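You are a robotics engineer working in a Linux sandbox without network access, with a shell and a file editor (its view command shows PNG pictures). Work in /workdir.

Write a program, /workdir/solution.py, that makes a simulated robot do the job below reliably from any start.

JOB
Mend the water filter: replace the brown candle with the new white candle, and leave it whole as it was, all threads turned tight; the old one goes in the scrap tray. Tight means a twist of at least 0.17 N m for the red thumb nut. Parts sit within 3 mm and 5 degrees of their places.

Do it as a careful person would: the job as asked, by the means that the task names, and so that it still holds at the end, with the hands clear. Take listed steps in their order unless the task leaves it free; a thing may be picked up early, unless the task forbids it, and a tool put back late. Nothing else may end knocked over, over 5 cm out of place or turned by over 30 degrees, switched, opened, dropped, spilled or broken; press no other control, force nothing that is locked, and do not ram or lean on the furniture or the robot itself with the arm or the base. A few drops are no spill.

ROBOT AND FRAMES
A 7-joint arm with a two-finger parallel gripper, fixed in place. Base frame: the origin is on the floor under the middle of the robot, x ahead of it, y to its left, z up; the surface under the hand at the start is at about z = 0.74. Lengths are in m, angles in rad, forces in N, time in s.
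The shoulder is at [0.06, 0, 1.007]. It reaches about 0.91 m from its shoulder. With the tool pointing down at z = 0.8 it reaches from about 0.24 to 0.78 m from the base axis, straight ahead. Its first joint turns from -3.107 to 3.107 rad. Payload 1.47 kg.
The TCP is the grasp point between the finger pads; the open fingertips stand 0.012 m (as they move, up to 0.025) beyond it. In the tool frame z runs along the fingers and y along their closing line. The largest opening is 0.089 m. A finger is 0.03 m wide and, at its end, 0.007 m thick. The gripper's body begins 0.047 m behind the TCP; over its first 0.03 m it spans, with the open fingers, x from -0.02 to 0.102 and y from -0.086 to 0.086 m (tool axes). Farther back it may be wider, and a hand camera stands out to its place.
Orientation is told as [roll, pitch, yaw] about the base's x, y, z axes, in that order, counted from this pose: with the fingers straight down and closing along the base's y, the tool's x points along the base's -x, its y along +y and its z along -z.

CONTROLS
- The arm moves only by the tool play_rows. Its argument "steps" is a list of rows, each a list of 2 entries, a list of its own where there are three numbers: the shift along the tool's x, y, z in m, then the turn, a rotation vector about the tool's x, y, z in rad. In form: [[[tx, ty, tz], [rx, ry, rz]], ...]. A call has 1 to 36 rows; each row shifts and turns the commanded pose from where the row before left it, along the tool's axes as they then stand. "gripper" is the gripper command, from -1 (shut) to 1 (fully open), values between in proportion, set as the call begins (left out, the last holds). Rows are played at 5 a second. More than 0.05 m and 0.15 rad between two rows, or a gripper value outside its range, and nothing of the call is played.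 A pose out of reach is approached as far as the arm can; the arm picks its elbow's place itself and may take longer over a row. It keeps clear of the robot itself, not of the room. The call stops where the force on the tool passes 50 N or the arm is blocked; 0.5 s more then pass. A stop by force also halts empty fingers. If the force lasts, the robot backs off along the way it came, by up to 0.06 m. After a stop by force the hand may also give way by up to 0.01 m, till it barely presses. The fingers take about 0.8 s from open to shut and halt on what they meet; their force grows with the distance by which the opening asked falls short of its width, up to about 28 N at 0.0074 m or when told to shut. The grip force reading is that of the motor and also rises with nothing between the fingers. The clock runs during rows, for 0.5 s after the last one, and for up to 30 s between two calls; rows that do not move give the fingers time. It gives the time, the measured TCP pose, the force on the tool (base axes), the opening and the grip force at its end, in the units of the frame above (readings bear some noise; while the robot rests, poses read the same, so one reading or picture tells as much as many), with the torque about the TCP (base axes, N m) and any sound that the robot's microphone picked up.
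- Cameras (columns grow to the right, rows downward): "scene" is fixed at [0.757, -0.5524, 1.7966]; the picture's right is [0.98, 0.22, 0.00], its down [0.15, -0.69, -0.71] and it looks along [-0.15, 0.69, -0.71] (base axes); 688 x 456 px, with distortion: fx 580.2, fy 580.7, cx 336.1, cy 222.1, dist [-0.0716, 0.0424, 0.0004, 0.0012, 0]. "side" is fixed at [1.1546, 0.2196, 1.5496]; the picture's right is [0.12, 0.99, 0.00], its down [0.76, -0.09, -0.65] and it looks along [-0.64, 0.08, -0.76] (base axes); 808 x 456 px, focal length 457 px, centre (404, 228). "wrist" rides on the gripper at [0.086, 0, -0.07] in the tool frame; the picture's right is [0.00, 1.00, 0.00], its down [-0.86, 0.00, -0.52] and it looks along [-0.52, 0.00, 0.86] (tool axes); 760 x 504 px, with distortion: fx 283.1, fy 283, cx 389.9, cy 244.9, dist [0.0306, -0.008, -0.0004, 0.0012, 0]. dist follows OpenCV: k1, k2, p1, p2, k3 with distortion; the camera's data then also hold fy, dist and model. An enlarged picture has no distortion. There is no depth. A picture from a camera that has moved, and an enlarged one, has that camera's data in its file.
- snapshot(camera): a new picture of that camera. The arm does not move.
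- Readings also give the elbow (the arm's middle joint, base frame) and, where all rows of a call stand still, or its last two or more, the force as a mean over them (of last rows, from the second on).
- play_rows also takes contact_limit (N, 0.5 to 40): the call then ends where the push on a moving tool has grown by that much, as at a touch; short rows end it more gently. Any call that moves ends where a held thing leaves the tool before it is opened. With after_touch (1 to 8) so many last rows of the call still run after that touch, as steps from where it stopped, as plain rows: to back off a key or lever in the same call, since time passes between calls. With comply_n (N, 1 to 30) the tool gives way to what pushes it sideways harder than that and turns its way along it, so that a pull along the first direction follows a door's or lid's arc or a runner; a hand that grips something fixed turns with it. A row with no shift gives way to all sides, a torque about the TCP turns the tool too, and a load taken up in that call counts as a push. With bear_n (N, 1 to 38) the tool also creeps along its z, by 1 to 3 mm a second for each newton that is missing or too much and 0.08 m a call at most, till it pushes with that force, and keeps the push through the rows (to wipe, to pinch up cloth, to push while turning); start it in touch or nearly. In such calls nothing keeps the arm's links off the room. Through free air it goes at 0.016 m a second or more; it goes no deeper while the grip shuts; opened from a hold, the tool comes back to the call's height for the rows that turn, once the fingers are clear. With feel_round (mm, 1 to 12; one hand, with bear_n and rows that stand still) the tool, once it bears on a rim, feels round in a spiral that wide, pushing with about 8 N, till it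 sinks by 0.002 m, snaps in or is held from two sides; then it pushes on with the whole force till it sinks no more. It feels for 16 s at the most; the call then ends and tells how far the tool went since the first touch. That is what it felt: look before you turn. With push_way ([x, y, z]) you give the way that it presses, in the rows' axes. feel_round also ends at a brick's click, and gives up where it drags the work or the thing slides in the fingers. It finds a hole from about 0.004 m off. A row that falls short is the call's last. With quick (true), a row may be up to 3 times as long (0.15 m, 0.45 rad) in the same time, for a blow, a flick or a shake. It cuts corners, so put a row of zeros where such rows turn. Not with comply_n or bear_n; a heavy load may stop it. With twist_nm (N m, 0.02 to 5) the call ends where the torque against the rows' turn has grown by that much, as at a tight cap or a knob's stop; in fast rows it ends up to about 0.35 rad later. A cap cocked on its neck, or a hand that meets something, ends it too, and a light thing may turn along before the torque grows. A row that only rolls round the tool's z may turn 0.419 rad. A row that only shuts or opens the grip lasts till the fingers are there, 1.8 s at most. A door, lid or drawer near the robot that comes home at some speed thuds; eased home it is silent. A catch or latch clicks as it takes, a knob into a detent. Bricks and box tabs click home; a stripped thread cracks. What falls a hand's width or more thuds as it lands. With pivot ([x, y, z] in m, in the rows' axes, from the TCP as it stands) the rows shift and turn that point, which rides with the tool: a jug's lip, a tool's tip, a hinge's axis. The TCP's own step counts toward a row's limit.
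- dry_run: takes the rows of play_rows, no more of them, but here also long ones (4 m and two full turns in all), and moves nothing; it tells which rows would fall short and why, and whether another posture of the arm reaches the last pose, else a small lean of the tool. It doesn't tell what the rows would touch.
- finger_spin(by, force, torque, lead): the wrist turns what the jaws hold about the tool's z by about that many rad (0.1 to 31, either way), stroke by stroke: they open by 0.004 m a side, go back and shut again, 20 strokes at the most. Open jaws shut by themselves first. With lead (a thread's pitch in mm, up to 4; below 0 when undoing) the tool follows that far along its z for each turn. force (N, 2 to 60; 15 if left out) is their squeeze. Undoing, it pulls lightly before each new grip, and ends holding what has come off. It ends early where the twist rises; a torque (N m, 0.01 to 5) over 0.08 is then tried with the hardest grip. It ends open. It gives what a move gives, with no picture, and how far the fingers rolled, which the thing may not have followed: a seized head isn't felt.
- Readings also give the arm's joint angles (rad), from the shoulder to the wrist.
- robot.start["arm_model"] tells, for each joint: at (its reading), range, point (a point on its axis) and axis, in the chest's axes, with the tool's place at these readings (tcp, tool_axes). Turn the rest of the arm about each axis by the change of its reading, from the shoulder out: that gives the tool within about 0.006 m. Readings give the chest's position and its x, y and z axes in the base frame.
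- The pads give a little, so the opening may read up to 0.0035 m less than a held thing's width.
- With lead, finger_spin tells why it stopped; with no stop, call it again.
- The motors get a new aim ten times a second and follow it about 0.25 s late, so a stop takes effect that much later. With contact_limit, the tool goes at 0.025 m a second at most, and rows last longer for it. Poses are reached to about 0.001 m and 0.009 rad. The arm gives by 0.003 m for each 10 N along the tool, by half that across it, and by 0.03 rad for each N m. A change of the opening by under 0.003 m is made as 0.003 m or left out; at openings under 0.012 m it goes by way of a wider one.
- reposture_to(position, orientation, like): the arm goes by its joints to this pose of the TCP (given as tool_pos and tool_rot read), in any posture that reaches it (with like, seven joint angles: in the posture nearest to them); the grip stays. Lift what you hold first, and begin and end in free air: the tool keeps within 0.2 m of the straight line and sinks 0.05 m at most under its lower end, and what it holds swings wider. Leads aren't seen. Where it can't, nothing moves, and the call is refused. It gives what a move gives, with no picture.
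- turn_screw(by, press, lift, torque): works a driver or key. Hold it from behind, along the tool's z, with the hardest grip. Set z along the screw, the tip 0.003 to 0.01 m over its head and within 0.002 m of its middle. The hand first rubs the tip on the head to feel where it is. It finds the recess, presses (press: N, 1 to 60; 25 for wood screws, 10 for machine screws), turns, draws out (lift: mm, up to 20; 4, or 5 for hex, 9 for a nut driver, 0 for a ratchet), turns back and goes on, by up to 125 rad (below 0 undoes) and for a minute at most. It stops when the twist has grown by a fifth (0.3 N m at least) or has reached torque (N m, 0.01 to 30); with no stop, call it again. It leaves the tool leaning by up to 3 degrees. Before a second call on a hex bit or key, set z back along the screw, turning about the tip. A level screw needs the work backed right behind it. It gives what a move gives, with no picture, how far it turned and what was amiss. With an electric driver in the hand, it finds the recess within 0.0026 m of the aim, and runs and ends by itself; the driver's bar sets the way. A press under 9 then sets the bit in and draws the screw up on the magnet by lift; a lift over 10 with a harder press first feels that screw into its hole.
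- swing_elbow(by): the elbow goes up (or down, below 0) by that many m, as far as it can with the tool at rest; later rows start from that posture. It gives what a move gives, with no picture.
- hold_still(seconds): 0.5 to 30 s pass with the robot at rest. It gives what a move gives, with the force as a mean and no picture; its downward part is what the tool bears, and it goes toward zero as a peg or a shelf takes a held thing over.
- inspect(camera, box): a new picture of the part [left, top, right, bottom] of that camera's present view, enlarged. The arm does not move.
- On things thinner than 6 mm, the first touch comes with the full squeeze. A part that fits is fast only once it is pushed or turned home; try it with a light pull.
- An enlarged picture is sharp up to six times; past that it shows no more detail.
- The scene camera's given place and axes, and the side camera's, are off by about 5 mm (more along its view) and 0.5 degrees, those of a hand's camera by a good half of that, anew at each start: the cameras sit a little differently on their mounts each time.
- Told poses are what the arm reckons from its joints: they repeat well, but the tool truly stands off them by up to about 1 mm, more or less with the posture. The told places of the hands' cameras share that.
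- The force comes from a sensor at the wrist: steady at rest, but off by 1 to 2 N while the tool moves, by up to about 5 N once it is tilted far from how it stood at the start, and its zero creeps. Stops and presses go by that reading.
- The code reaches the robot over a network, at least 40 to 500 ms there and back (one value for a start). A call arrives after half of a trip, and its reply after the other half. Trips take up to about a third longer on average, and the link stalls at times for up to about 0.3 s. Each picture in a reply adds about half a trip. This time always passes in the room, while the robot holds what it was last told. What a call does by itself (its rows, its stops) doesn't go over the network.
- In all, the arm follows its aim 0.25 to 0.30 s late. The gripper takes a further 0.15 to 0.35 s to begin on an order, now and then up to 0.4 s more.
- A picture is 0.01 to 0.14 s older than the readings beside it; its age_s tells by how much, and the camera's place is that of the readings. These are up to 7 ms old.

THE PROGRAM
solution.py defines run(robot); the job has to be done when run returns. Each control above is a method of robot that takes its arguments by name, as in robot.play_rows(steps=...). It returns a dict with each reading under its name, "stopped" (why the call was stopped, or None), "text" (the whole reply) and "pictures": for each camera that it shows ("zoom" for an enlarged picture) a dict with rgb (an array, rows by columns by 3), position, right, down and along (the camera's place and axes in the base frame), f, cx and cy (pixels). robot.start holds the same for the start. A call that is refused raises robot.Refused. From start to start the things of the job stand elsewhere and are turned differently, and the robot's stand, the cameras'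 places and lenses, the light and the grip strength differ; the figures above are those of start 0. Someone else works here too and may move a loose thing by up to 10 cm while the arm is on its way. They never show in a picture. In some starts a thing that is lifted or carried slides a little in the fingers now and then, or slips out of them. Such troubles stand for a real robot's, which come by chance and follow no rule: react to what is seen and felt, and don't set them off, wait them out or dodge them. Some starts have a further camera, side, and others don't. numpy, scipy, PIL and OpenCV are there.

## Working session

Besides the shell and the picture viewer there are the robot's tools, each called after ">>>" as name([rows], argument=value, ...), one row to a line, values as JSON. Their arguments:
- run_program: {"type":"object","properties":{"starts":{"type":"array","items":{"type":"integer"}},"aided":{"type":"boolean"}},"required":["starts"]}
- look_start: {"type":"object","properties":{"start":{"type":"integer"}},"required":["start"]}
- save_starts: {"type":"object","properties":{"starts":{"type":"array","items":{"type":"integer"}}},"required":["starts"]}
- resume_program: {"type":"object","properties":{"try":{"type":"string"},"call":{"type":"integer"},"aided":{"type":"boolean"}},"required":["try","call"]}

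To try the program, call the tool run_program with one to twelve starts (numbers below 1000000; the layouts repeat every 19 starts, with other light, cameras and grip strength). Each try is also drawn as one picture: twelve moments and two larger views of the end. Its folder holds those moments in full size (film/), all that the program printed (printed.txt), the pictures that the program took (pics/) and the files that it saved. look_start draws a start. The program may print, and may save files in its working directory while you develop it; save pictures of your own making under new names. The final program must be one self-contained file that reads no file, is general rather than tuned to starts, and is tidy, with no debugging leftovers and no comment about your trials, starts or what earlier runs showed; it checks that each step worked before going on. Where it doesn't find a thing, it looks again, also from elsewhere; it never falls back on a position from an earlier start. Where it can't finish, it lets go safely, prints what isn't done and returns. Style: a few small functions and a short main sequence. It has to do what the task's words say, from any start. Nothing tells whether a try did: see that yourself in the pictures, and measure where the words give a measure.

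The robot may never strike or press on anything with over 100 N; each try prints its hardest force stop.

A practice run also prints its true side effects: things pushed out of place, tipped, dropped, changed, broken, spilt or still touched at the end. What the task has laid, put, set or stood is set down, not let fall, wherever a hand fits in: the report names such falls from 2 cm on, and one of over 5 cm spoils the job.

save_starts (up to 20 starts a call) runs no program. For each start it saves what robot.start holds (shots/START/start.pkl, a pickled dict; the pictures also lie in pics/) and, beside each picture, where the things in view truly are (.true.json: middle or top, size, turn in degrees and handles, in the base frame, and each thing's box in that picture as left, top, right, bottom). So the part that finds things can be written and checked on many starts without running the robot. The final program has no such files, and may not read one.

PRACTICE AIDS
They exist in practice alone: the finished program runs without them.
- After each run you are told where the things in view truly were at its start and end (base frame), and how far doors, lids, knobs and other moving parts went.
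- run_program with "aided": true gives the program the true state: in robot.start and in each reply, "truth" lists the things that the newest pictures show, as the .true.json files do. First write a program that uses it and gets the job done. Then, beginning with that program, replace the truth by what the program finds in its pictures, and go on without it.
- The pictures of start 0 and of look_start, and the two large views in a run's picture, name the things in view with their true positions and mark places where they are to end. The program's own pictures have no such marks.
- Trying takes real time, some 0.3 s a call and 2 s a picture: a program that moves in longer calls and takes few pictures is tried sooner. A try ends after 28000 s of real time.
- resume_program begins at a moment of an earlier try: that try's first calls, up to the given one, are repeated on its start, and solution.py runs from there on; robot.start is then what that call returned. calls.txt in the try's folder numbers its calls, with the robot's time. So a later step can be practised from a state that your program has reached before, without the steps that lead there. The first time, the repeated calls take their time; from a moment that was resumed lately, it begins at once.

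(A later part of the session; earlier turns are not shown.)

```bash
cd /workdir; cat src/a_shapes.py src/b_sight.py
```

```text
"""Mend the water filter: swap its brown candle for the white one.

Every part is a few coloured convex solids. Their outlines are fitted to the pictures to find the
parts, to see how they sit in the fingers and to check each step.
"""
from contextlib import suppress
from functools import cached_property, lru_cache, partial
from itertools import chain, combinations, islice, product
from operator import itemgetter

import cv2
import numpy as np
from numpy.linalg import inv, norm
from scipy.spatial import ConvexHull
from scipy.spatial.transform import Rotation

TABLE = 0.74
SHOULDER = np.array([0.06, 0, 1.007])
UP = np.array([0, 0, 1.0])
YAWS = np.arange(24) * np.pi / 12


class Mishap(Exception):
    """A move went wrong; the step can be tried again."""


class Stuck(Exception):
    """A step can't be done."""


# ---------------------------------------------------------------- frames and shapes

def frame(xyz=(0, 0, 0), yaw=0.0, pitch=0.0, roll=0.0):
    pose = np.eye(4)
    pose[:3, :3] = Rotation.from_euler('xyz', [roll, pitch, yaw]).as_matrix()
    pose[:3, 3] = xyz
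    return pose


NOWHERE = frame(-UP)


def moved(pose, shift, turn=(0, 0, 0)):
    """The pose shifted, and turned about its origin, in the axes that it is given in."""
    out = pose.copy()
    out[:3, :3] = cv2.Rodrigues(np.asarray(turn, float))[0] @ pose[:3, :3]
    out[:3, 3] += shift
    return out


def apply(pose, points):
    return np.asarray(points) @ pose[:3, :3].T + pose[:3, 3]


def wrap(angle, period=2 * np.pi):
    return (angle + period / 2) % period - period / 2


def heading(vector):
    return np.arctan2(vector[1], vector[0])


def tilt(pose):
    return np.arccos(np.clip(pose[2, 2], -1, 1))


class Solid:
    """A convex body; traced if its outline shows as the end of its colour, hollow if it hides nothing."""

    def __init__(self, colour, points, traced=True, hollow=False):
        self.colour, self.points, self.traced, self.hollow = colour, np.array(points, float), traced, hollow
        self.planes = np.unique(ConvexHull(self.points).equations.round(7), axis=0)
        self.inside = np.concatenate([share * self.points + (1 - share) * self.points.mean(0) for share in (0.3, 0.7)])

    def at(self, pose, traced=True):
        return Solid(self.colour, apply(pose, self.points), self.traced and traced, self.hollow)

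    def contains(self, points):
        return (points @ self.planes[:, :3].T + self.planes[:, 3]).max(1) < 1e-5

    @cached_property
    def filling(self):
        """Points along its edges and all through it."""
        edges = [np.linspace(a, b, 11) for a, b in combinations(self.points, 2)]
        ticks = [np.linspace(a, b, int((b - a) / 0.01) + 2) for a, b in zip(self.points.min(0), self.points.max(0))]
        points = np.concatenate([*edges, list(product(*ticks))])
        return points[self.contains(points)]

    def crossed(self, eye, targets):
        """How far along the way from eye to each target the body begins; inf if it is missed."""
        rate = (targets - eye) @ self.planes[:, :3].T + 1e-12
        share = -(self.planes[:, :3] @ eye + self.planes[:, 3]) / rate
        enter = np.where(rate < 0, share, 0).max(1)
        return np.where(enter < np.where(rate > 0, share, np.inf).min(1), enter, np.inf)


def lathe(colour, profile, **kind):
    turn = np.linspace(0, 2 * np.pi, 32 if kind.get('traced', True) else 12, endpoint=False)
    return Solid(colour, [(r * np.cos(a), r * np.sin(a), z) for r, z in profile for a in turn], **kind)


def rod(colour, radius, low, high, **kind):
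    return lathe(colour, [(radius, low), (radius, high)], **kind)


def block(colour, xs, ys, zs, **kind):
    return Solid(colour, list(product(xs, ys, zs)), **kind)


def traced(solids):
    return [solid for solid in solids if solid.traced]


def corners(solids):
    return np.concatenate([solid.points for solid in solids])


def middle(solids):
    return (corners(solids).min(0) + corners(solids).max(0)) / 2


def lowest(pose, solids):
    return apply(pose, corners(solids))[:, 2].min()


def settled(pose, solids):
    """The pose in which a thing that is let go comes to stand or lie."""
    axis = np.cross(pose[:3, 2], UP)
    level = moved(pose, 0, wrap(tilt(pose), np.pi / 2) * axis / (norm(axis) + 1e-9))
    return moved(level, (lowest(pose, solids) - lowest(level, solids)) * UP)


def endwise(grip):
    """Whether a part with this pose in the hand is held by its ends."""
    return abs(grip[1, 2]) > 0.7


class Part:
    """A piece of the filter. Its frame has the origin in the middle of its foot.

    seat: its place on the base. entry: how far above that it first meets its peg or studs.
    width: what the fingers span. hold: the heights at which they take it, standing and lying.
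    depth: how far beyond the TCP that point is held. room: the radius it needs on the table.
    rests: the ways in which it can stand or lie.
    """

    def __init__(self, solids, seat, entry, width, hold, depth, room, rests):
        self.solids, self.seat, self.entry, self.rests = solids, frame(seat), entry, rests
        self.width, self.hold, self.depth, self.room = width, hold, depth, room

    def span(self, grip):
        """What the fingers span when the part has this pose in the hand."""
        return np.ptp(corners(self.solids)[:, 2]) if endwise(grip) else self.width


STUD, PLATE, FILTER_TOP = 0.046, 0.03, 0.148
THREAD, LEAD = 0.0063, 0.001 / (2 * np.pi)
NUTS = ('left nut', 'right nut')
ON_FOOT, ON_SIDE, ON_HEAD = (frame(roll=roll) for roll in (0, np.pi / 2, np.pi))


def all_round(*turns):
    return [frame(yaw=yaw) @ turn for turn in turns for yaw in YAWS]


def thumb_nut(x):
    solids = [rod('red', 0.0117, 0.004, 0.015), rod('brass', 0.00485, 0.015, 0.0152), rod('red', 0.0079, 0, 0.004)]
    return Part(solids, (x, 0, 0.133), 0.015, 0.024, (0.009, 0.0095), 0.018, 0.05,
                [ON_FOOT, ON_HEAD, *all_round(ON_SIDE)])


def candle(colour):
    body = [(0.018, 0.0083), (0.018, 0.0706), (0.017, 0.074), (0.0134, 0.078), (0.004, 0.08)]
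    solids = [rod('blue', 0.0183, 0, 0.0083), lathe(colour, body)]
    return Part(solids, (0, 0, PLATE), 0.023, 0.036, (0.061, 0.05), 0.014, 0.07, [ON_FOOT, *all_round(ON_SIDE)])


def housing():
    solids = [block('blue', (-0.06, 0.06), (-0.0139, 0.0139), (0.0917, 0.103)),
              rod('glass', 0.028, 0, 0.0917, traced=False, hollow=True)]
    rests = all_round(ON_FOOT, ON_HEAD, ON_SIDE @ frame(yaw=0.14), ON_SIDE @ frame(yaw=-0.14), frame(pitch=1.24))
    return Part(solids, (0, 0, PLATE), 0.027, 0.056, (0.074, 0.05), 0.015, 0.08, rests)


PARTS = {'left nut': thumb_nut(-STUD), 'right nut': thumb_nut(STUD), 'housing': housing(),
         'brown candle': candle('brown'), 'white candle': candle('white')}
SHAPES = {name: part.solids for name, part in PARTS.items()}
SHAPES['tray'] = [block('black', (-0.055, 0.055), (-0.06, 0.06), (0, 0.021), hollow=True)]
PLINTH = block('white', (-0.072, 0.072), (-0.051, 0.051), (0, PLATE), traced=False)
SHAPES['base'] = [
    rod('blue', 0.0333, PLATE, PLATE + 0.009, hollow=True),
    rod('brass', 0.0033, 0.05, 0.069).at(frame((0, 0, 0.021), roll=-np.pi / 2)),
    PLINTH,
    rod('steel', 0.003, 0, 0.03, traced=False).at(frame((0, -0.05, 0.02), roll=np.pi / 2)),
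    *(rod('steel', 0.0035, PLATE, FILTER_TOP, traced=False).at(frame((x, 0, 0))) for x in (-STUD, STUD))]


def fingertip(opening):
    """How far the fingers end beyond the TCP."""
    return np.interp(opening, [0.03, 0.056, 0.075, 0.089], [0.0245, 0.021, 0.017, 0.012])


def gape(width):
    """The opening with which the fingers go round a thing of this width."""
    return min(0.009 + 1.2 * width, 0.089)


@lru_cache(32)
def hand_shape(opening):
    """Fingers, body, wrist, motor and camera, in the hand's frame: z up the hand, the camera at -x."""
    tip, inner = -fingertip(opening), opening / 2 - 0.0005
    side = [(inner, tip), (inner + 0.009, tip), (inner + 0.018, tip + 0.012), (inner, 0.047),
            (inner + 0.045, 0.047)]
    fingers = [Solid('hand', [(x, sign * y, z) for x in (-0.0155, 0.0155) for y, z in side])
               for sign in (-1, 1)]
    return fingers + [block('hand', (-0.021, 0.021), (-0.065, 0.065), (0.047, 0.15)),
                      block('hand', (-0.055, 0.055), (-0.055, 0.055), (0.15, 0.3)),
                      block('hand', (0.02, 0.052), (-0.025, 0.025), (0.08, 0.15)),
                      block('hand', (-0.102, -0.06), (-0.016, 0.016), (0.047, 0.1))]


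# ---------------------------------------------------------------- pictures

def ramp(values, low, high):
    return np.clip((values - low) / (high - low), 0, 1)


def grey_gains(rgb):
    """The channel gains that turn the table, the bluest of the pale things in view, plain grey."""
    pixels = rgb.reshape(-1, 3) + 1.0
    pale = pixels[(pixels.min(1) > 100) & (pixels.max(1) < 1.4 * pixels.min(1))]
    warmth = np.log(pale[:, 0] / pale[:, 2])
    table = np.median(pale[warmth < np.percentile(warmth, 10) + 0.04], axis=0)
    return table[1] / table


def colour_maps(rgb):
    """How much each pixel is of each colour, from 0 to 1."""
    r, g, b = cv2.split(cv2.GaussianBlur(rgb, (0, 0), 0.6))
    warmth, hue = (r - b) / (r + 15), (g - b) / np.maximum(r - b, 1)
    strong, grey = ramp(warmth, 0.3, 0.55), ramp(abs(warmth), 0.075, 0.045) * ramp(g, 70, 100)
    streaks = np.hypot(*np.gradient(np.log(cv2.GaussianBlur(g, (0, 0), 1.4) + 10)))
    return {
        'red': ramp((r - g) / (r + 15), 0.1, 0.36) * ramp(hue, 0.26, 0.14),
        'brown': strong * ramp(hue, 0.14, 0.24) * ramp(hue, 0.56, 0.46),
        'brass': strong * ramp(hue, 0.42, 0.58),
        'blue': np.maximum(np.interp((b - r) / (b + 40), (0.08, 0.18, 0.36), (0, 0.6, 1)).astype(r.dtype),
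                           ramp(b - r, 15, 32) * ramp(b, 85, 110)),
        'white': ramp(warmth, 0.02, 0.085) * ramp(warmth, 0.4, 0.28) * ramp(g, 40, 70),
        'black': ramp(g, 85, 52) * ramp(abs(r - b) / (g + 30), 0.25, 0.15),
        'glass': cv2.blur(grey * ramp(streaks, 0.004, 0.012), (9, 9)),
        'table': grey,
    }


def camera_pose(picture):
    pose = frame(picture['position'])
    axes = np.column_stack([picture['right'], picture['down'], picture['along']])
    pose[:3, :3] = Rotation.from_matrix(axes).as_matrix()
    return pose


class View:
    """A picture, its camera, and the solids that ride with the camera and stand in its way."""

    def __init__(self, picture, gains, mount=np.eye(4), hand=()):
        self.camera, self.hand = camera_pose(picture) @ mount, list(hand)
        self.focal = np.array([picture['f'], picture.get('fy') or picture['f']])
        self.centre = np.array([picture['cx'], picture['cy']])
        self.dist = np.zeros(5) if picture.get('dist') is None else np.array(picture['dist'], float)
        self.rgb = np.float32(picture['rgb']) * np.float32(gains)
        self.size = np.array(self.rgb.shape[1::-1])
        self.maps = colour_maps(self.rgb)

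    def project(self, points, camera=None):
        """The pixels of the points, and the size of a pixel at each, in m."""
        camera = self.camera if camera is None else camera
        local = (np.atleast_2d(points) - camera[:3, 3]) @ camera[:3, :3]
        depth = np.maximum(local[:, 2], 1e-3)
        x, y = np.clip(local[:, :2].T / depth, -1.8, 1.8)
        k1, k2, p1, p2, k3 = self.dist
        r2 = np.minimum(x * x + y * y, 3)
        bulge = 1 + r2 * (k1 + r2 * (k2 + r2 * k3))
        flat = np.column_stack([x * bulge + 2 * p1 * x * y + p2 * (r2 + 2 * x * x),
                                y * bulge + 2 * p2 * x * y + p1 * (r2 + 2 * y * y)])
        return flat * self.focal + self.centre, depth / self.focal[0]

    def at_height(self, pixel, z):
        """The point at height z that a pixel shows."""
        flat = ((np.array(pixel, float) - self.centre) / self.focal).reshape(1, 1, 2)
        ray = self.camera[:3, :3] @ np.append(cv2.undistortPoints(flat, np.eye(3), self.dist), 1)
        return self.camera[:3, 3] + ray * (z - self.camera[2, 3]) / min(ray[2], -1e-3)

    def sight(self, points, others):
        """Which points lie in the picture and behind no other solid, and the colour that each lies on."""
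        pixels = self.project(points)[0]
        nearest, colours = np.full(len(pixels), np.inf), np.full(len(pixels), None)
        for solid, pose in [*others, *self.hand]:
            if not solid.hollow:
                back = inv(pose)
                begins = solid.crossed(apply(back, self.camera[:3, 3]), apply(back, points))
                colours[begins < nearest] = solid.colour
                nearest = np.minimum(nearest, begins)
        return ((pixels > 2) & (pixels < self.size - 3)).all(1) & (nearest > 0.996), colours

    def sample(self, image, pixels):
        return cv2.remap(image, np.float32(pixels), None, cv2.INTER_LINEAR, borderMode=cv2.BORDER_REPLICATE)

    def blobs(self, colour):
        """The middles and areas, in pixels, of the patches of a colour. The carpet is half blue."""
        mask = self.maps[colour] > (0.8 if colour == 'blue' else 0.5)
        _, _, stats, middles = cv2.connectedComponentsWithStats(np.uint8(mask))
        return [(pixel, area) for pixel, area in zip(middles[1:], stats[1:, cv2.CC_STAT_AREA]) if area >= 12]

    def cover(self, solids, pose):
        """A quick measure of how well the insides of the solids have their colours."""
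        return sum(self.sample(self.maps[solid.colour], self.project(apply(pose, solid.inside))[0][None]).mean()
                   for solid in solids if solid.traced or solid.colour == 'glass')

    def outline(self, solid, pose, count=64):
        """Points round a solid's outline, in its own frame, and the outward normals in the picture."""
        pixels = self.project(apply(pose, solid.points))[0]
        start = cv2.convexHull(np.float32(pixels), returnPoints=False).ravel()
        end = np.roll(start, -1)
        side = pixels[end] - pixels[start]
        length = norm(side, axis=1) + 1e-9
        run = np.cumsum(length)
        along = (np.arange(count) + 0.5) / count * run[-1]
        k = np.searchsorted(run, along)
        share = ((run[k] - along) / length[k])[:, None]
        points = solid.points[start[k]] * share + solid.points[end[k]] * (1 - share)
        return points, side[k, ::-1] * [1, -1] / length[k, None]

    def edges(self, colour, pixels, normals, span, alike):
        """How far along each normal the colour ends, in pixels within span, and whether it does.

        Where the ground is of a like colour, a step in brightness counts as its end.
        """
        ticks, pace = np.arange(-20, 21), max(span / 16, 0.5)
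        lines = pixels[:, None] + normals[:, None] * (ticks * pace)[:, None]
        width = 4 if pace < 1 else 2
        shade, rgb = self.sample(self.maps[colour], lines), self.sample(self.rgb, lines)

        def mean(values, inner, outer):
            kernel = np.float32([[inner] * width + [0] + [outer] * width]) / width
            return cv2.filter2D(values, -1, kernel, borderType=cv2.BORDER_REPLICATE)
        step = mean(shade, 1, 0) * ramp(abs(mean(np.log(rgb[..., 1] + 10), 1, -1)), 0, 0.12)
        drop = np.maximum(mean(shade, 1, -1), 0.8 * step * alike[:, None])
        best = (drop * np.exp(-(ticks * pace / span) ** 2 / 2)).argmax(1)
        weight = ((np.gradient(rgb, axis=1) ** 2).sum(2) + 1e-6) * (abs(ticks - ticks[best, None]) <= width)
        return (weight @ ticks) / weight.sum(1) * pace, drop[np.arange(len(best)), best] > 0.35

    def matches(self, solids, pose, others, reach):
        """For each solid in sight: outline points, normals, edge pixels, and which have an edge."""
        for solid in traced(solids):
            points, normals = self.outline(solid, pose)
            rest = [*others, *((other, pose) for other in solids if other is not solid)]
            seen, ground = self.sight(apply(pose, points), rest)
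            seen &= self.sight(apply(pose, 0.94 * points + 0.06 * solid.points.mean(0)), rest)[0]
            pixels, scale = self.project(apply(pose, points))
            if seen.sum() >= 6 and min(cv2.minAreaRect(np.float32(pixels))[1]) * scale.mean() > 0.003:
                points, normals, pixels = points[seen], normals[seen], pixels[seen]
                offset, found = self.edges(solid.colour, pixels, normals, max(reach / scale.mean(), 2.5),
                                           ground[seen] == solid.colour)
                yield points, normals, pixels + normals * offset[:, None], found


FINE = (0.012, 0.012, 0.008, 0.005, 0.003, 0.002, 0.0015, 0.0015)
COARSE = (0.016, 0.01, 0.005)
FLAT = (0.01, 0.01, 0, 0, 0, 0.2)
RESTING = (0.01, 0.01, 0.002, 0, 0, 0.2)
FREE = (0.01, 0.01, 0.004, 0.15, 0.15, 0.3)
PEGGED = (0.0003, 0.0003, 0.005, 0, 0, 0.005)
SCORE = itemgetter(0)


def fit(views, solids, pose, slack, others=(), axes=np.eye(4), mount_slack=(0,) * 6, reaches=FINE):
    """Move the pose till the outlines of the solids lie on the edges in the pictures.

    slack tells how far it may shift along and turn about the given axes, mount_slack the same for
    the camera on its mount. Gives the share of the outlines that fits, the pose and the mount.
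    """
    slack = np.array([*slack, *mount_slack], float)
    told, local = [view.camera for view in views], inv(axes) @ pose

    def state(x):
        steps = (x * slack).reshape(4, 3)
        return axes @ moved(local, *steps[:2]), moved(np.eye(4), *steps[2:])

    def misfit(x, pairs):
        pose, mount = state(x)
        gaps = []
        for view, camera, points, normals, goal, _ in pairs:
            pixels, scale = view.project(apply(pose, points), camera @ mount)
            gaps.append(((pixels - goal) * normals).sum(1) * scale / np.hypot(0.0002, 0.6 * scale))
        return np.concatenate(gaps)

    x, free, score = np.zeros(12), np.flatnonzero(slack), 0.0
    for reach in reaches:
        pose, mount = state(x)
        for view, camera in zip(views, told):
            view.camera = camera @ mount
        pairs = [(view, camera, *match) for view, camera in zip(views, told)
                 for match in view.matches(solids, pose, others, reach)]
        if not pairs:
            return 0.0, pose, mount
        found, gap = np.concatenate([pair[-1] for pair in pairs]), misfit(x, pairs)
        slope = np.column_stack([misfit(x + 0.01 * np.eye(12)[k], pairs) - gap for k in free]) / 0.01
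        step = np.zeros(len(free))
        for _ in range(4):
            weight = 0.1 * found / (1 + ((gap + slope @ step) * 0.0008 / reach) ** 2)
            step = -np.linalg.solve(slope.T * weight @ slope + np.eye(len(free)), slope.T * weight @ gap + x[free])
        x[free] += step
        score = (found & (abs(gap + slope @ step) < 3)).sum() / (len(found) + 10)
    return score, *state(x)


def buried(solids, pose, others):
    """Whether a thing at this pose would lie well inside the filter's base."""
    points = apply(pose, np.concatenate([solid.inside for solid in traced(solids)]))
    return any(other.contains(apply(inv(place), points)).mean() > 0.15 for other, place in others if other is PLINTH)


def pick_of(scored, count):
    """Of (score, pose) pairs, the best few poses of each tilt."""
    poses = []
    for _, pose in sorted(scored, key=SCORE, reverse=True):
        if sum(abs(tilt(pose) - tilt(other)) < 0.25 for other in poses) < count:
            poses.append(pose)
    return poses


def best_fit(views, solids, guesses, slack, others=(), axes=np.eye(4)):
    """The best score and pose that any of the guesses leads to."""
    rough = [fit(views, solids, guess, slack, others, axes, reaches=COARSE)[:2] for guess in guesses]
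    rough = [(score, pose) for score, pose in rough if not buried(solids, pose, others)]
    fine = [fit(views, solids, pose, slack, others, axes, reaches=FINE[2:])[:2] for pose in pick_of(rough, 5)]
    return max((found for found in fine if not buried(solids, found[1], others)), default=(0.0, NOWHERE),
               key=lambda found: found[0] + 0.2 * sum(view.cover(solids, found[1]) for view in views))
```

```bash
cd /workdir; cat src/c_arm.py src/d_bench.py
```

```text
# ---------------------------------------------------------------- arm

TOOL_AXES = np.array([-1, 1, -1])
STILL = [[0, 0, 0], [0, 0, 0]]


def mid_yaw(xyz):
    """The hand's yaw at the middle of the wrist's range; its camera then points away from the robot."""
    return heading(np.asarray(xyz) - SHOULDER) - np.pi


def angles(pose):
    """Yaw, pitch and roll of a pose of the hand, the yaw counted within the wrist's range."""
    roll, pitch, yaw = Rotation.from_matrix(pose[:3, :3]).as_euler('xyz')
    return np.array([mid_yaw(pose[:3, 3]) + wrap(yaw - mid_yaw(pose[:3, 3])), pitch, roll])


def wrist_turn(pose):
    return abs(angles(pose)[0] - mid_yaw(pose[:3, 3]))


def facing(xyz, yaw):
    """An upright pose of the hand, as near to this yaw as the wrist can turn."""
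    return frame(xyz, np.clip(yaw, mid_yaw(xyz) - 2.8, mid_yaw(xyz) + 2.8))


def overreach(pose):
    """By how much the wrist would have to stand farther from the shoulder than it can."""
    wrist = apply(pose, (0, 0, 0.247)) - SHOULDER
    return max(0.0, np.hypot(norm(wrist[:2]) - 0.076, wrist[2]) - 0.64)


def inward(xyz):
    """The level direction from a point toward the robot."""
    return frame(yaw=mid_yaw(xyz))[:3, 0]


def strain(pose):
    """How far the hand leans straight at the robot, which flips the wrist, or out over the far table."""
    near, side = frame(yaw=-mid_yaw(pose[:3, 3]))[:2, :3] @ pose[:3, 2]
    out = norm((pose[:3, 3] - SHOULDER)[:2])
    return max(0.0, near - abs(side) - 1.5 * (out - 0.2), min(out - 0.5 - near, -near))


def drawn_in(pose, fits):
    """The pose, moved toward the robot till it fits."""
    while not fits(pose) and norm((pose[:3, 3] - SHOULDER)[:2]) > 0.3:
        pose = moved(pose, 0.004 * inward(pose[:3, 3]))
    return pose


def within_reach(pose):
    return drawn_in(pose, lambda pose: not overreach(pose))


class Arm:
    """Moves the hand. Its poses are those of the TCP, with z up the hand and the camera at -x."""

    def __init__(self, robot):
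        self.robot, self.reading, self.width = robot, robot.start, None

    @property
    def pose(self):
        return frame(self.reading['tool_pos'], *self.reading['tool_rot'][::-1])

    @property
    def twist(self):
        return self.reading['wrist_torque'][2]

    @property
    def tangled(self):
        """Whether the joints have wandered far from their plain posture for an upright hand."""
        joints = self.reading['joint angles']
        return tilt(self.pose) < 0.1 and (abs(joints[0]) > 2.4 or abs(joints[4]) > 1.2 or joints[5] < 0.2)

    def play(self, rows, **options):
        """Play rows; true if all were played."""
        for k in range(0, len(rows), 36):
            self.reading = self.robot.play_rows(steps=rows[k:k + 36], **options)
            if self.width and (self.reading['opening'] < self.width - 0.008
                               or 'left the tool' in str(self.reading['stopped'])):
                self.width = None
                raise Mishap('it slipped in the fingers')
            if self.reading['stopped']:
                return False
        return True

    def rows_to(self, goal, pace=0.04, turn=0.14):
        start = self.pose
        first, shift, swing = angles(start), goal[:3, 3] - start[:3, 3], angles(goal) - angles(start)
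        count = int(max(norm(shift) / pace, norm(swing) / turn)) + 1
        path = [frame(start[:3, 3] + shift * s, *(first + swing * s)) for s in np.linspace(0, 1, count + 1)]
        steps = [inv(a) @ b for a, b in zip(path, path[1:])]
        return [[(TOOL_AXES * step[:3, 3]).tolist(),
                 (TOOL_AXES * Rotation.from_matrix(step[:3, :3]).as_rotvec()).tolist()] for step in steps]

    def can_reach(self, goal):
        return 'would fall short' not in self.robot.dry_run(steps=self.rows_to(goal, 0.1, 0.3))

    def expect(self, goal):
        if norm((self.pose - goal)[:3, 3]) > 0.006:
            raise Mishap('the arm fell short')

    def go(self, goal, pace=0.04, exact=False):
        """Move through free air."""
        for _ in range(3 if exact else 1):
            error = inv(goal) @ self.pose
            if norm(error[:3, 3]) < 0.0003 and norm(error[:3, :3] - np.eye(3)) < 0.004:
                return
            if not self.play(self.rows_to(goal, pace) + [STILL]):
                raise Mishap(f'the arm was stopped: {self.reading["stopped"]}')
        if exact:
            self.expect(goal)

    def touch(self, goal, pace=0.005, force=4):
        """Move gently; true if something was met on the way."""
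        if not self.play(self.rows_to(goal, pace), contact_limit=force):
            return True
        self.expect(goal)
        return False

    def spin(self, angle, rise=0.0, pace=0.41, **options):
        """Turn about the hand's axis, anticlockwise from above; true if nothing stopped it."""
        count = int(abs(angle) / pace) + 1
        return self.play([[[0, 0, -rise / count], [0, 0, -angle / count]]] * count, **options)

    def open(self, width=0.089):
        self.width = None
        self.play([STILL], gripper=float(min(2 * width / 0.089 - 1, 1)))

    def shut(self, width):
        """Grip a thing of this width."""
        if not (self.play([STILL], gripper=-1) and 0.75 < self.reading['opening'] / width < 1.25):
            raise Mishap('the fingers did not close on it')
        self.width = width

    def still_holds(self):
        """Let the fingers settle, and tell whether anything is between them."""
        self.width = None
        self.play([STILL] * 5)
        self.width = self.reading['opening'] if self.reading['opening'] > 0.01 else None
        return bool(self.width)

    def unwind(self, goal):
        """Go to the pose in the plain posture: the elbow up and the wrist within its range."""
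        yaw, out = angles(goal)[0], mid_yaw(goal[:3, 3]) + np.pi
        with suppress(self.robot.Refused):
            self.reading = self.robot.reposture_to(
                position=goal[:3, 3].tolist(), orientation=[0, 0, float(wrap(yaw))],
                like=[float(out), 0, 0, 1.8, 0, 1.4, float(out - yaw - np.pi)])


# ---------------------------------------------------------------- what stands where

CELL = 0.004
GRID = np.dstack(np.meshgrid(np.arange(-0.1, 1.1, CELL), np.arange(-0.8, 0.9, CELL), [TABLE]))
OUT = norm((GRID - SHOULDER)[..., :2], axis=2)
UNSEEN, BARE, TALL, OTHER = range(4)


def cells(points):
    """The column and row of the table's grid under each point."""
    index = np.round((np.atleast_2d(points)[:, :2] - GRID[0, 0, :2]) / CELL).astype(np.int32)
    return np.clip(index, 0, np.int32(GRID.shape[1::-1]) - 1)


def under(grid, points):
    return grid[tuple(cells(points).T[::-1])]


def inset(mask):
    """How far inside the mask each cell lies, in m."""
    return cv2.distanceTransform(np.uint8(mask), cv2.DIST_L2, 5) * CELL


class Bench:
    """The poses of the things as last seen, and a map of the rest of the table."""

    def __init__(self):
        self.poses = {}
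        self.ground = np.full(GRID.shape[:2], UNSEEN, np.uint8)

    def seat(self, name):
        return self.poses['base'] @ PARTS[name].seat

    def over(self, name, point, half):
        """Whether the point lies within a rectangle round the middle of a thing."""
        return name in self.poses and (abs(apply(inv(self.poses[name]), point)[:2]) < half).all()

    def middle(self, name, pose=None):
        return apply(self.poses[name] if pose is None else pose, middle(SHAPES[name]))

    def above_seat(self, name):
        """How far straight above its place on the base a part stands; inf if it is elsewhere."""
        offset = inv(self.seat(name)) @ self.poses[name]
        return offset[2, 3] if norm(offset[:2, 3]) < 0.003 and tilt(offset) < 0.09 else np.inf

    def riders(self, name):
        """The parts that move with a thing."""
        return [part for part in PARTS if name == 'base' and part in self.poses and self.above_seat(part) < 0.012]

    def solids(self, name):
        """A thing's solids, with those of its riders, in its own frame."""
        return SHAPES[name] + [solid.at(inv(self.poses[name]) @ self.poses[part], 'candle' not in part)
                               for part in self.riders(name) for solid in SHAPES[part]]

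    def others(self, name=None):
        """All solids but those of this thing and its riders, each with its pose."""
        own = [name, *self.riders(name)]
        return [(solid, pose) for other, pose in self.poses.items() if other not in own for solid in SHAPES[other]]

    def put(self, name, pose):
        for part in self.riders(name):
            self.poses[part] = pose @ inv(self.poses[name]) @ self.poses[part]
        self.poses[name] = pose

    def chart(self, view):
        """Note which of the table near the camera is bare, and where pale things stand up from it."""
        near = norm(GRID[..., :2] - view.camera[:2, 3], axis=2) < 0.45
        near[near] = view.sight(GRID[near], [])[0]
        near = inset(near) > 0.02
        near[near] = view.sight(GRID[near], self.others())[0]
        pixels = view.project(GRID[near])[0].round().astype(int).T[::-1]
        bare = cv2.blur(view.maps['table'], (5, 5))[tuple(pixels)] > 0.5
        self.ground[near] = np.where(bare, BARE, np.where(view.rgb[..., 0][tuple(pixels)] > 80, TALL, OTHER))

    def heights(self, but=None):
        """The height of the known things over the table's grid."""
        heights = np.full(GRID.shape[:2], TABLE, np.float32)
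        placed = [apply(pose, solid.points) for solid, pose in self.others(but)]
        for points in sorted(placed, key=lambda points: points[:, 2].max()):
            cv2.fillConvexPoly(heights, cv2.convexHull(cells(points)), float(points[:, 2].max()))
        return heights

    def crowding(self, name):
        """A function that tells how badly the hand, at a pose and span, crowds things other than this one."""
        layers = np.dstack([*(cv2.dilate(self.heights(name), np.ones((k, k))) for k in (1, 3, 9)),
                            TABLE + np.minimum(3 * self.patches(TALL), 0.3)])

        def cost(pose, span):
            hand = hand_shape(span)[:2] + hand_shape(gape(span))
            points = apply(pose, np.concatenate([solid.filling for solid in hand]))
            return (under(layers, points) - points[:, 2:]).max(0).clip(0) @ (10, 3, 1, 1.5)
        return cost

    def patches(self, kind):
        """How deep each cell lies in an unknown thing of this kind, with any print on it filled in."""
        filled = cv2.morphologyEx(np.uint8(self.ground == kind), cv2.MORPH_CLOSE, np.ones((7, 7)))
        return inset(filled & (self.heights() < TABLE + 0.001))

    def headroom(self):
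        """How far each cell is from anything so large that it may stand higher than the filter."""
        return inset((self.patches(TALL) < 0.055) | (OUT < 0.35)) - 0.055

    def brink(self):
        """How far each cell is from the table's edge."""
        return inset(self.patches(OTHER) < 0.055) - 0.055

    def room(self, but=None):
        """How far each cell is from the nearest thing or edge."""
        return inset((cv2.medianBlur(self.ground, 5) == BARE) & (self.heights(but) < TABLE + 0.001))

    def free_spots(self, name, elbow_room=0.0):
        """Bare spots for a part with their costs, the best first: roomy, near the filter, far from the edge."""
        room = self.room(name)
        lack = PARTS[name].room - room
        cost = (0.2 * norm(GRID - self.poses['base'][:3, 3], axis=2)
                + 3 * np.maximum(lack, 0) + np.maximum(elbow_room - room, 0)
                + 0.4 * np.maximum(0.11 - self.headroom(), 0) + 0.9 * np.maximum(0.17 - self.brink(), 0))
        if name in NUTS and 'housing' in self.riders('base'):
            cost += sum(0.1 * (norm(GRID - kept, axis=2) < 0.1) for _, kept in self.free_spots('housing')[:1])
        good = (lack < 0.018) & (OUT > 0.32) & (OUT < 0.62)
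        spots = []
        for spot in sorted(zip(cost[good], GRID[good]), key=SCORE)[:2000]:
            if all(abs(spot[1] - other).max() > 0.018 for _, other in spots):
                spots.append(spot)
        return spots

    def guesses(self, name, view, count):
        """For each patch of one of a thing's colours: a few poses, standing and fallen, that explain it."""
        solids = self.solids(name)
        turns = PARTS[name].rests if name in PARTS else all_round(ON_FOOT)
        likely = (self.patches(TALL) < 0.04) & (inset(self.ground != BARE) < 0.09) | (name == 'base')
        keys = solids[:1] if name in NUTS else traced(solids)
        for solid, floor in product(keys, (TABLE, TABLE + PLATE) if name in PARTS else (TABLE,)):
            alike = [(other, pose) for other, pose in self.others(name) if other.colour == solid.colour]
            size = np.prod(np.sort(np.ptp(solid.points, axis=0))[1:])
            rests = [moved(turn, (floor - lowest(turn, solids)) * UP) for turn in turns]
            centres = [apply(rest, middle([solid])) for rest in rests]
            for pixel, area in view.blobs(solid.colour):
                point = view.at_height(pixel, centres[0][2])
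                if (0.08 < area * view.project(point)[1][0] ** 2 / size < 2.5
                        and 0.2 < norm(point - SHOULDER) < 0.95 and under(likely, point)[0]
                        and (floor == TABLE or self.over('base', point, (0.08, 0.06)))
                        and not view.sight([point], alike)[1][0]):
                    poses = [moved(rest, view.at_height(pixel, centre[2]) - centre)
                             for rest, centre in zip(rests, centres)]
                    yield pick_of([(view.cover(solids, pose), pose) for pose in poses], count)

    def sightings(self, name, view):
        """The scores and poses of all that looks like a thing in a picture."""
        return [best_fit([view], self.solids(name), group, FLAT, self.others(name))
                for group in self.guesses(name, view, 4)]

    def locate(self, name, *views):
        return max((found for view in views for found in self.sightings(name, view)), key=SCORE, default=(0, NOWHERE))

    def pinpoint(self, name, views, clue):
        """A thing's score and pose in views from two sides of a likely pose; a part may also be propped up."""
        solids, others = self.solids(name), self.others(name)
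        guesses = [pose for view in views for group in self.guesses(name, view, 16) for pose in group
                   if norm(self.middle(name, pose) - self.middle(name, clue)) < 0.06]
        if name not in PARTS:
            return best_fit(views, solids, guesses, FLAT, others)
        raised = [moved(self.seat(name), rise * UP) for rise in (0, 0.012, 0.025)]
        score, askew = best_fit(views, solids, guesses + raised, FREE, others)
        score *= TABLE - 0.008 < lowest(askew, solids) < raised[-1][2, 3] + 0.005
        score, pose = max((score - 0.06, askew), best_fit(views, solids, guesses, RESTING, others),
                          best_fit(views, solids, raised, PEGGED, others), key=SCORE)
        gap = lowest(pose, solids) - TABLE
        return score, moved(pose, -gap * (gap < 0.004) * UP)
```

```bash
cd /workdir; sed -n 1,280p src/e_job.py
```

```text
# ---------------------------------------------------------------- looking and travelling

HIGH = 1.06                     # above all that stands on the table
CRUISE = TABLE + FILTER_TOP + 0.017


class Scout:
    """Carries the hand about and keeps the bench up to date."""

    def __init__(self, robot):
        self.robot, self.arm, self.bench = robot, Arm(robot), Bench()
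        self.lens = View(robot.start['pictures']['wrist'], (1, 1, 1))
        self.perch = inv(self.arm.pose) @ self.lens.camera
        self.gains, self.mount = None, np.eye(4)
        self.held, self.grip, self.tried = None, None, []

    def hang(self):
        """How far the hand, with what it holds, can reach below the TCP."""
        load = apply(self.grip, corners(SHAPES[self.held])) if self.held else np.zeros((1, 3))
        return max(0.03, norm(load, axis=1).max())

    def above(self, pose, level=CRUISE):
        return within_reach(moved(pose, max(0, level + self.hang() - pose[2, 3]) * UP))

    def aloof(self, pose):
        """An upright pose near this one where the hand can turn without meeting anything tall."""
        headroom, pose = self.bench.headroom(), self.above(frame(pose[:3, 3], angles(pose)[0]))
        clear = drawn_in(pose, lambda pose: pose[2, 3] > HIGH or under(headroom, pose[:3, 3])[0] > 0.11)
        return clear if norm(clear - pose) < 0.16 else self.above(pose, HIGH)

    def unwind(self, point):
        self.arm.unwind(self.above(facing(point, self.home_yaw()), HIGH + 0.03))

    def travel(self, goal):
        """Go up, across and down to the goal, clear of the filter and of anything taller."""
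        if self.arm.tangled:
            self.arm.go(self.above(self.arm.pose, HIGH + 0.03))
            self.unwind(self.arm.pose[:3, 3])
        up, over = self.above(self.arm.pose), self.above(goal)
        leave, come = self.aloof(up), self.aloof(over)
        line = np.linspace(leave[:3, 3], come[:3, 3], 20)
        high = line[:, 2].max() > HIGH or under(self.bench.headroom(), line).min() < 0.08
        detour = [self.above(leave, HIGH), self.above(come, HIGH)] if high else []
        for pose in (up, leave, *detour, come, over):
            if norm(pose - self.arm.pose) > 0.01:
                self.arm.go(pose, 0.03 if self.held else 0.04)
        if norm(goal - over) > 0.003 and self.arm.touch(goal, 0.01, 6):
            raise Mishap('the hand met something on its way down')

    def home_yaw(self):
        """The hand's yaw at which the fingers close across the filter's bar."""
        base = self.bench.poses['base']
        return angles(base if wrist_turn(base) < 2.8 else base @ frame(yaw=np.pi))[0]

    def hover(self, point, yaw=None, level=CRUISE):
        self.travel(self.aloof(self.above(facing(point, self.home_yaw() if yaw is None else yaw), level)))

    def picture(self, points=None, load=True, margin=0.12):
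        """A view from the wrist camera, enlarged round the points if there are any."""
        hand = self.arm.pose
        if points is None:
            picture = self.robot.snapshot(camera='wrist')['pictures']['wrist']
        else:
            size = self.lens.size
            pixels = np.clip(self.lens.project(points, hand @ self.perch @ self.mount)[0], 0, size)
            half = size / 2 * np.clip((np.ptp(pixels, axis=0) / size).max() + margin, 0.2, 0.99)
            centre = np.clip((pixels.min(0) + pixels.max(0)) / 2, half, size - 1 - half)
            box = [int(edge) for edge in (*(centre - half), *(centre + half))]
            picture = self.robot.inspect(camera='wrist', box=box)['pictures']['zoom']
        if self.gains is None:
            self.gains = grey_gains(picture['rgb'])
        ahead = [(solid, hand) for solid in hand_shape(self.arm.reading['opening'])[:3]]
        if self.held and load:
            ahead += [(solid, hand @ self.grip) for solid in SHAPES[self.held]]
        return View(picture, self.gains, self.mount, ahead)

    def close_up(self, name, pose, margin=0.12):
        return self.picture(apply(pose, corners(traced(self.bench.solids(name)))), margin=margin)

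    def overviews(self, point):
        """Views from high up: round the point, then round the filter, then over the whole table."""
        base = self.bench.poses['base']
        places = [point] + [apply(base, (x, -0.1, 0)) for x in (-0.2, 0.2)] * bool(base[2, 3] > 0)
        places += [SHOULDER + 0.45 * np.array([np.cos(a), np.sin(a), 0]) for a in (0.5, -0.3, 1.2)]
        for place, flip in product(places, (0, np.pi)):
            self.hover(place, angles(frame(place, self.home_yaw() + flip))[0], HIGH)
            view = self.picture()
            self.bench.chart(view)
            yield view

    def glance(self, name):
        """Look from where the hand is whether a thing is still about where it was, and note its pose."""
        bench, pose = self.bench, self.bench.poses[name]
        slack = FREE if name == 'housing' and tilt(pose) > 0.3 else FLAT
        if name in PARTS and bench.above_seat(name) < 0.03:
            slack = PEGGED
        score, pose, _ = fit([self.close_up(name, pose)], bench.solids(name), pose, slack, bench.others(name))
        if score > 0.5:
            bench.put(name, pose)
        return score > 0.5

    def clues(self, name, point):
        """Where a thing may be: on its seat if it went missing there, else as the overviews suggest."""
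        if name in PARTS and norm((self.bench.seat(name)[:3, 3] - point)[:2]) < 0.01:
            yield self.bench.seat(name)
        visited = []
        for view in self.overviews(point):
            found = [(score - 0.7 * norm((pose[:3, 3] - point)[:2]), pose)
                     for score, pose in self.bench.sightings(name, view) if score > 0.3]
            for _, pose in sorted(found, key=SCORE, reverse=True):
                if sum(norm(self.bench.middle(name, pose) - place) < 0.05 for place in visited) < 2:
                    visited.append(self.bench.middle(name, pose))
                    yield pose

    def search(self, name, point):
        """Find a thing that went missing near the point, looking at each clue from two sides."""
        for clue in self.clues(name, point):
            near, views = self.bench.middle(name, clue), []
            for turn in (-1, 1):
                self.hover(near, mid_yaw(near) + turn)
                views.append(self.close_up(name, clue, 0.22))
            score, pose = self.bench.pinpoint(name, views, clue)
            if score > 0.56:
                return self.bench.put(name, pose)
        raise Stuck(f'the {name} is nowhere to be seen')

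    def find(self, name):
        """Make sure where a thing is."""
        if name in self.bench.riders('base'):
            with suppress(Stuck):
                self.find('base')
        elif name in self.bench.poses:
            self.hover(self.bench.middle(name))
        if name not in self.bench.poses:
            self.search(name, self.arm.pose[:3, 3])
        elif not self.glance(name):
            self.search(name, self.bench.middle(name))

    def calibrate(self, pose):
        """Look at the filter from four sides, which tells both its pose and how the camera is mounted."""
        views = []
        for turn in (2.3, 0.8, -0.8, -2.3):
            self.hover(pose[:3, 3], mid_yaw(pose[:3, 3]) + turn)
            views.append(self.close_up('base', pose))
        score, pose, mount = fit(views, self.bench.solids('base'), pose, (0.01, 0.01, 0.0005, 0, 0, 0.1),
                                 mount_slack=(0.003,) * 3 + (0.006,) * 3)
        if score > 0.6:
            self.mount = mount
            self.bench.put('base', pose)
        return score > 0.6

    def survey(self):
        """Find the filter, the new candle and the tray, and chart the table round them."""
        bench = self.bench
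        bench.poses = {'base': NOWHERE}
        bench.poses.update({name: bench.seat(name) for name in PARTS if name != 'white candle'})
        scene = self.robot.start['pictures']['scene']
        score, pose = bench.locate('base', View(scene, grey_gains(scene['rgb'])))
        if score > 0.3:
            bench.put('base', pose)
        point = apply(pose, (0, -0.08, 0)) if score > 0.3 else self.arm.pose[:3, 3]
        self.unwind(point)
        for view in self.overviews(point):
            score, pose = bench.locate('base', view)
            if score > 0.55 and self.calibrate(pose):
                break
        else:
            raise Stuck('the filter is nowhere to be seen')
        views = list(islice(self.overviews(apply(bench.poses['base'], (0, -0.08, 0))), 2))
        for name in ('tray', 'white candle'):
            score, pose = bench.locate(name, *views)
            if score > 0.3:
                bench.put(name, pose)
            self.find(name)


# ---------------------------------------------------------------- handling the parts

STANDOFF = 0.055
SWING = 2.6                     # half a stroke of the wrist
TIGHT = 0.2                     # N m


def backed(pose, distance):
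    return moved(pose, distance * pose[:3, 2])


def squared(grip, point):
    """A part's pose in the hand once the fingers, shut at this point of it, have brought its axis between them."""
    between = np.array([1, 0, 1])
    square = moved(grip, 0, np.cross(grip[:3, 2], grip[:3, 2] * between))
    return moved(square, apply(grip, point) * between - apply(square, point))


class Fitter(Scout):
    """Takes the parts off and puts them on."""

    def span(self, name, hand):
        """What the fingers span if the hand holds a part at this pose."""
        return PARTS[name].span(self.grip if self.held else inv(hand) @ self.bench.poses[name])

    def choose(self, name, options):
        """Of (penalty, hand pose) pairs, the reachable pose that costs least.

        Crowding, leaning and turning add to the cost, and so does having tried a like pose in this step.
        """
        def cost(pose):
            tries = sum(norm(pose - other) < 0.8 and norm((pose - other)[:, 3]) < 0.06 for other in self.tried)
            return (crowding(pose, self.span(name, pose)) + 0.1 * strain(pose)
                    + 0.002 * abs(angles(pose)[0] - yaw) + 0.03 * tries)

        yaw = angles(self.arm.pose)[0] if self.held else self.home_yaw()
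        crowding = self.bench.crowding(name)
        ranked = [(penalty + cost(pose), pose) for penalty, pose in options
                  if wrist_turn(pose) < 2.85 and not overreach(moved(pose, 0.04 * UP))]
        for _, pose in sorted(ranked, key=SCORE)[:40]:
            if self.arm.can_reach(pose):
                return pose
        raise Stuck(f'the arm does not reach where the {name} is or has to go')

    def grasp(self, name, yaw, pitch=0.0, aside=0.0):
        """The hand's pose that holds a part, with the fingertips clear of what it rests on."""
        part, pose = PARTS[name], self.bench.poses[name]
        grip = inv(frame(yaw=yaw, pitch=pitch)) @ pose
        point = middle(part.solids) if endwise(grip) else part.hold[int(grip[2, 2] < 0.75)] * UP
        hand = frame(apply(pose, point), yaw, pitch) @ frame((aside, 0, part.depth))
        sunk = max(lowest(pose, part.solids), TABLE) + 0.001 - lowest(hand, hand_shape(part.span(grip)))
        return backed(hand, max(sunk, 0) / np.cos(pitch))

    def grasps(self, name):
        """Ways to take a part. A fallen one is taken leaning toward its top, to be tipped upright."""
        pose = self.bench.poses[name]
        most, least = (-0.35, 0) if name in NUTS else (-0.5, -0.3)
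        yaws = heading(pose[:3, 0]) + YAWS[::12] if name == 'housing' else self.home_yaw() + YAWS
        play = 0.008 if name in NUTS else 0.02 * (abs(pose[2, 2]) < 0.5)
        if tilt(pose) > 2.5:
            ways = [way for yaw in yaws + np.pi / 2 for way in ((0, yaw, most), (0.015, yaw, least))]
        elif tilt(pose) > 0.3:
            yaw, slant = heading(-pose[:3, 2]), min(tilt(pose), 1)
            propped = name == 'housing' and abs(pose[2, 0]) > 0.5 * slant
            ways = [(0, yaw + np.pi, slant)] if propped else [(0, yaw, most * slant), (0.015, yaw, least)]
            ways += [(0.05, yaw + np.pi, min(tilt(pose) - np.pi / 2, 0) + lean) for lean in (0, -0.3, 0.3)]
            if name != 'housing':
                ways += [(0.06, yaw + turn, lean) for turn in (-np.pi / 2, np.pi / 2) for lean in (0, -0.3, 0.3)]
        else:
            ways = [(0.4 * pitch ** 2, yaw, pitch) for yaw in yaws for pitch in (0, 0.24, -0.35)]
        return [(penalty + 0.04 * bool(aside), self.grasp(name, yaw, pitch, aside))
                for penalty, yaw, pitch in ways for aside in {0, -play, play}]

    def reach_for(self, name, hand):
        """Bring the open fingers round a part, after a last look at it."""
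        before = self.bench.middle(name)
        self.arm.open(gape(self.span(name, hand)))
        self.travel(within_reach(backed(hand, STANDOFF)))
        if not self.glance(name) or norm(self.bench.middle(name) - before) > 0.015:
            raise Mishap('it is no longer where it was')
        goal = moved(hand, self.bench.middle(name) - before)
        self.arm.go(within_reach(backed(goal, STANDOFF - 0.005)), exact=True)
        if self.arm.touch(goal):
            if norm(self.arm.pose[:3, 3] - goal[:3, 3]) > 0.005:
                raise Mishap('the fingers met something on their way')
            goal = backed(self.arm.pose, 0.003)
        self.arm.go(goal, exact=True)

    def let_go(self, name):
        self.arm.open(gape(self.span(name, self.arm.pose)))
        self.arm.go(within_reach(backed(self.arm.pose, STANDOFF)), 0.02)

    def regrips(self, name, way):
        """Grip a nut again and again, with the wrist wound back to turn it off (way 1) or on (-1).

        Each time it gives what the wrist's torque read with the fingers open.
        """
        arm, yaw = self.arm, mid_yaw(self.bench.seat(name)[:3, 3]) - way * SWING
        self.reach_for(name, self.grasp(name, yaw))
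        for _ in range(16):
            zero = arm.twist
            arm.shut(PARTS[name].width)
```

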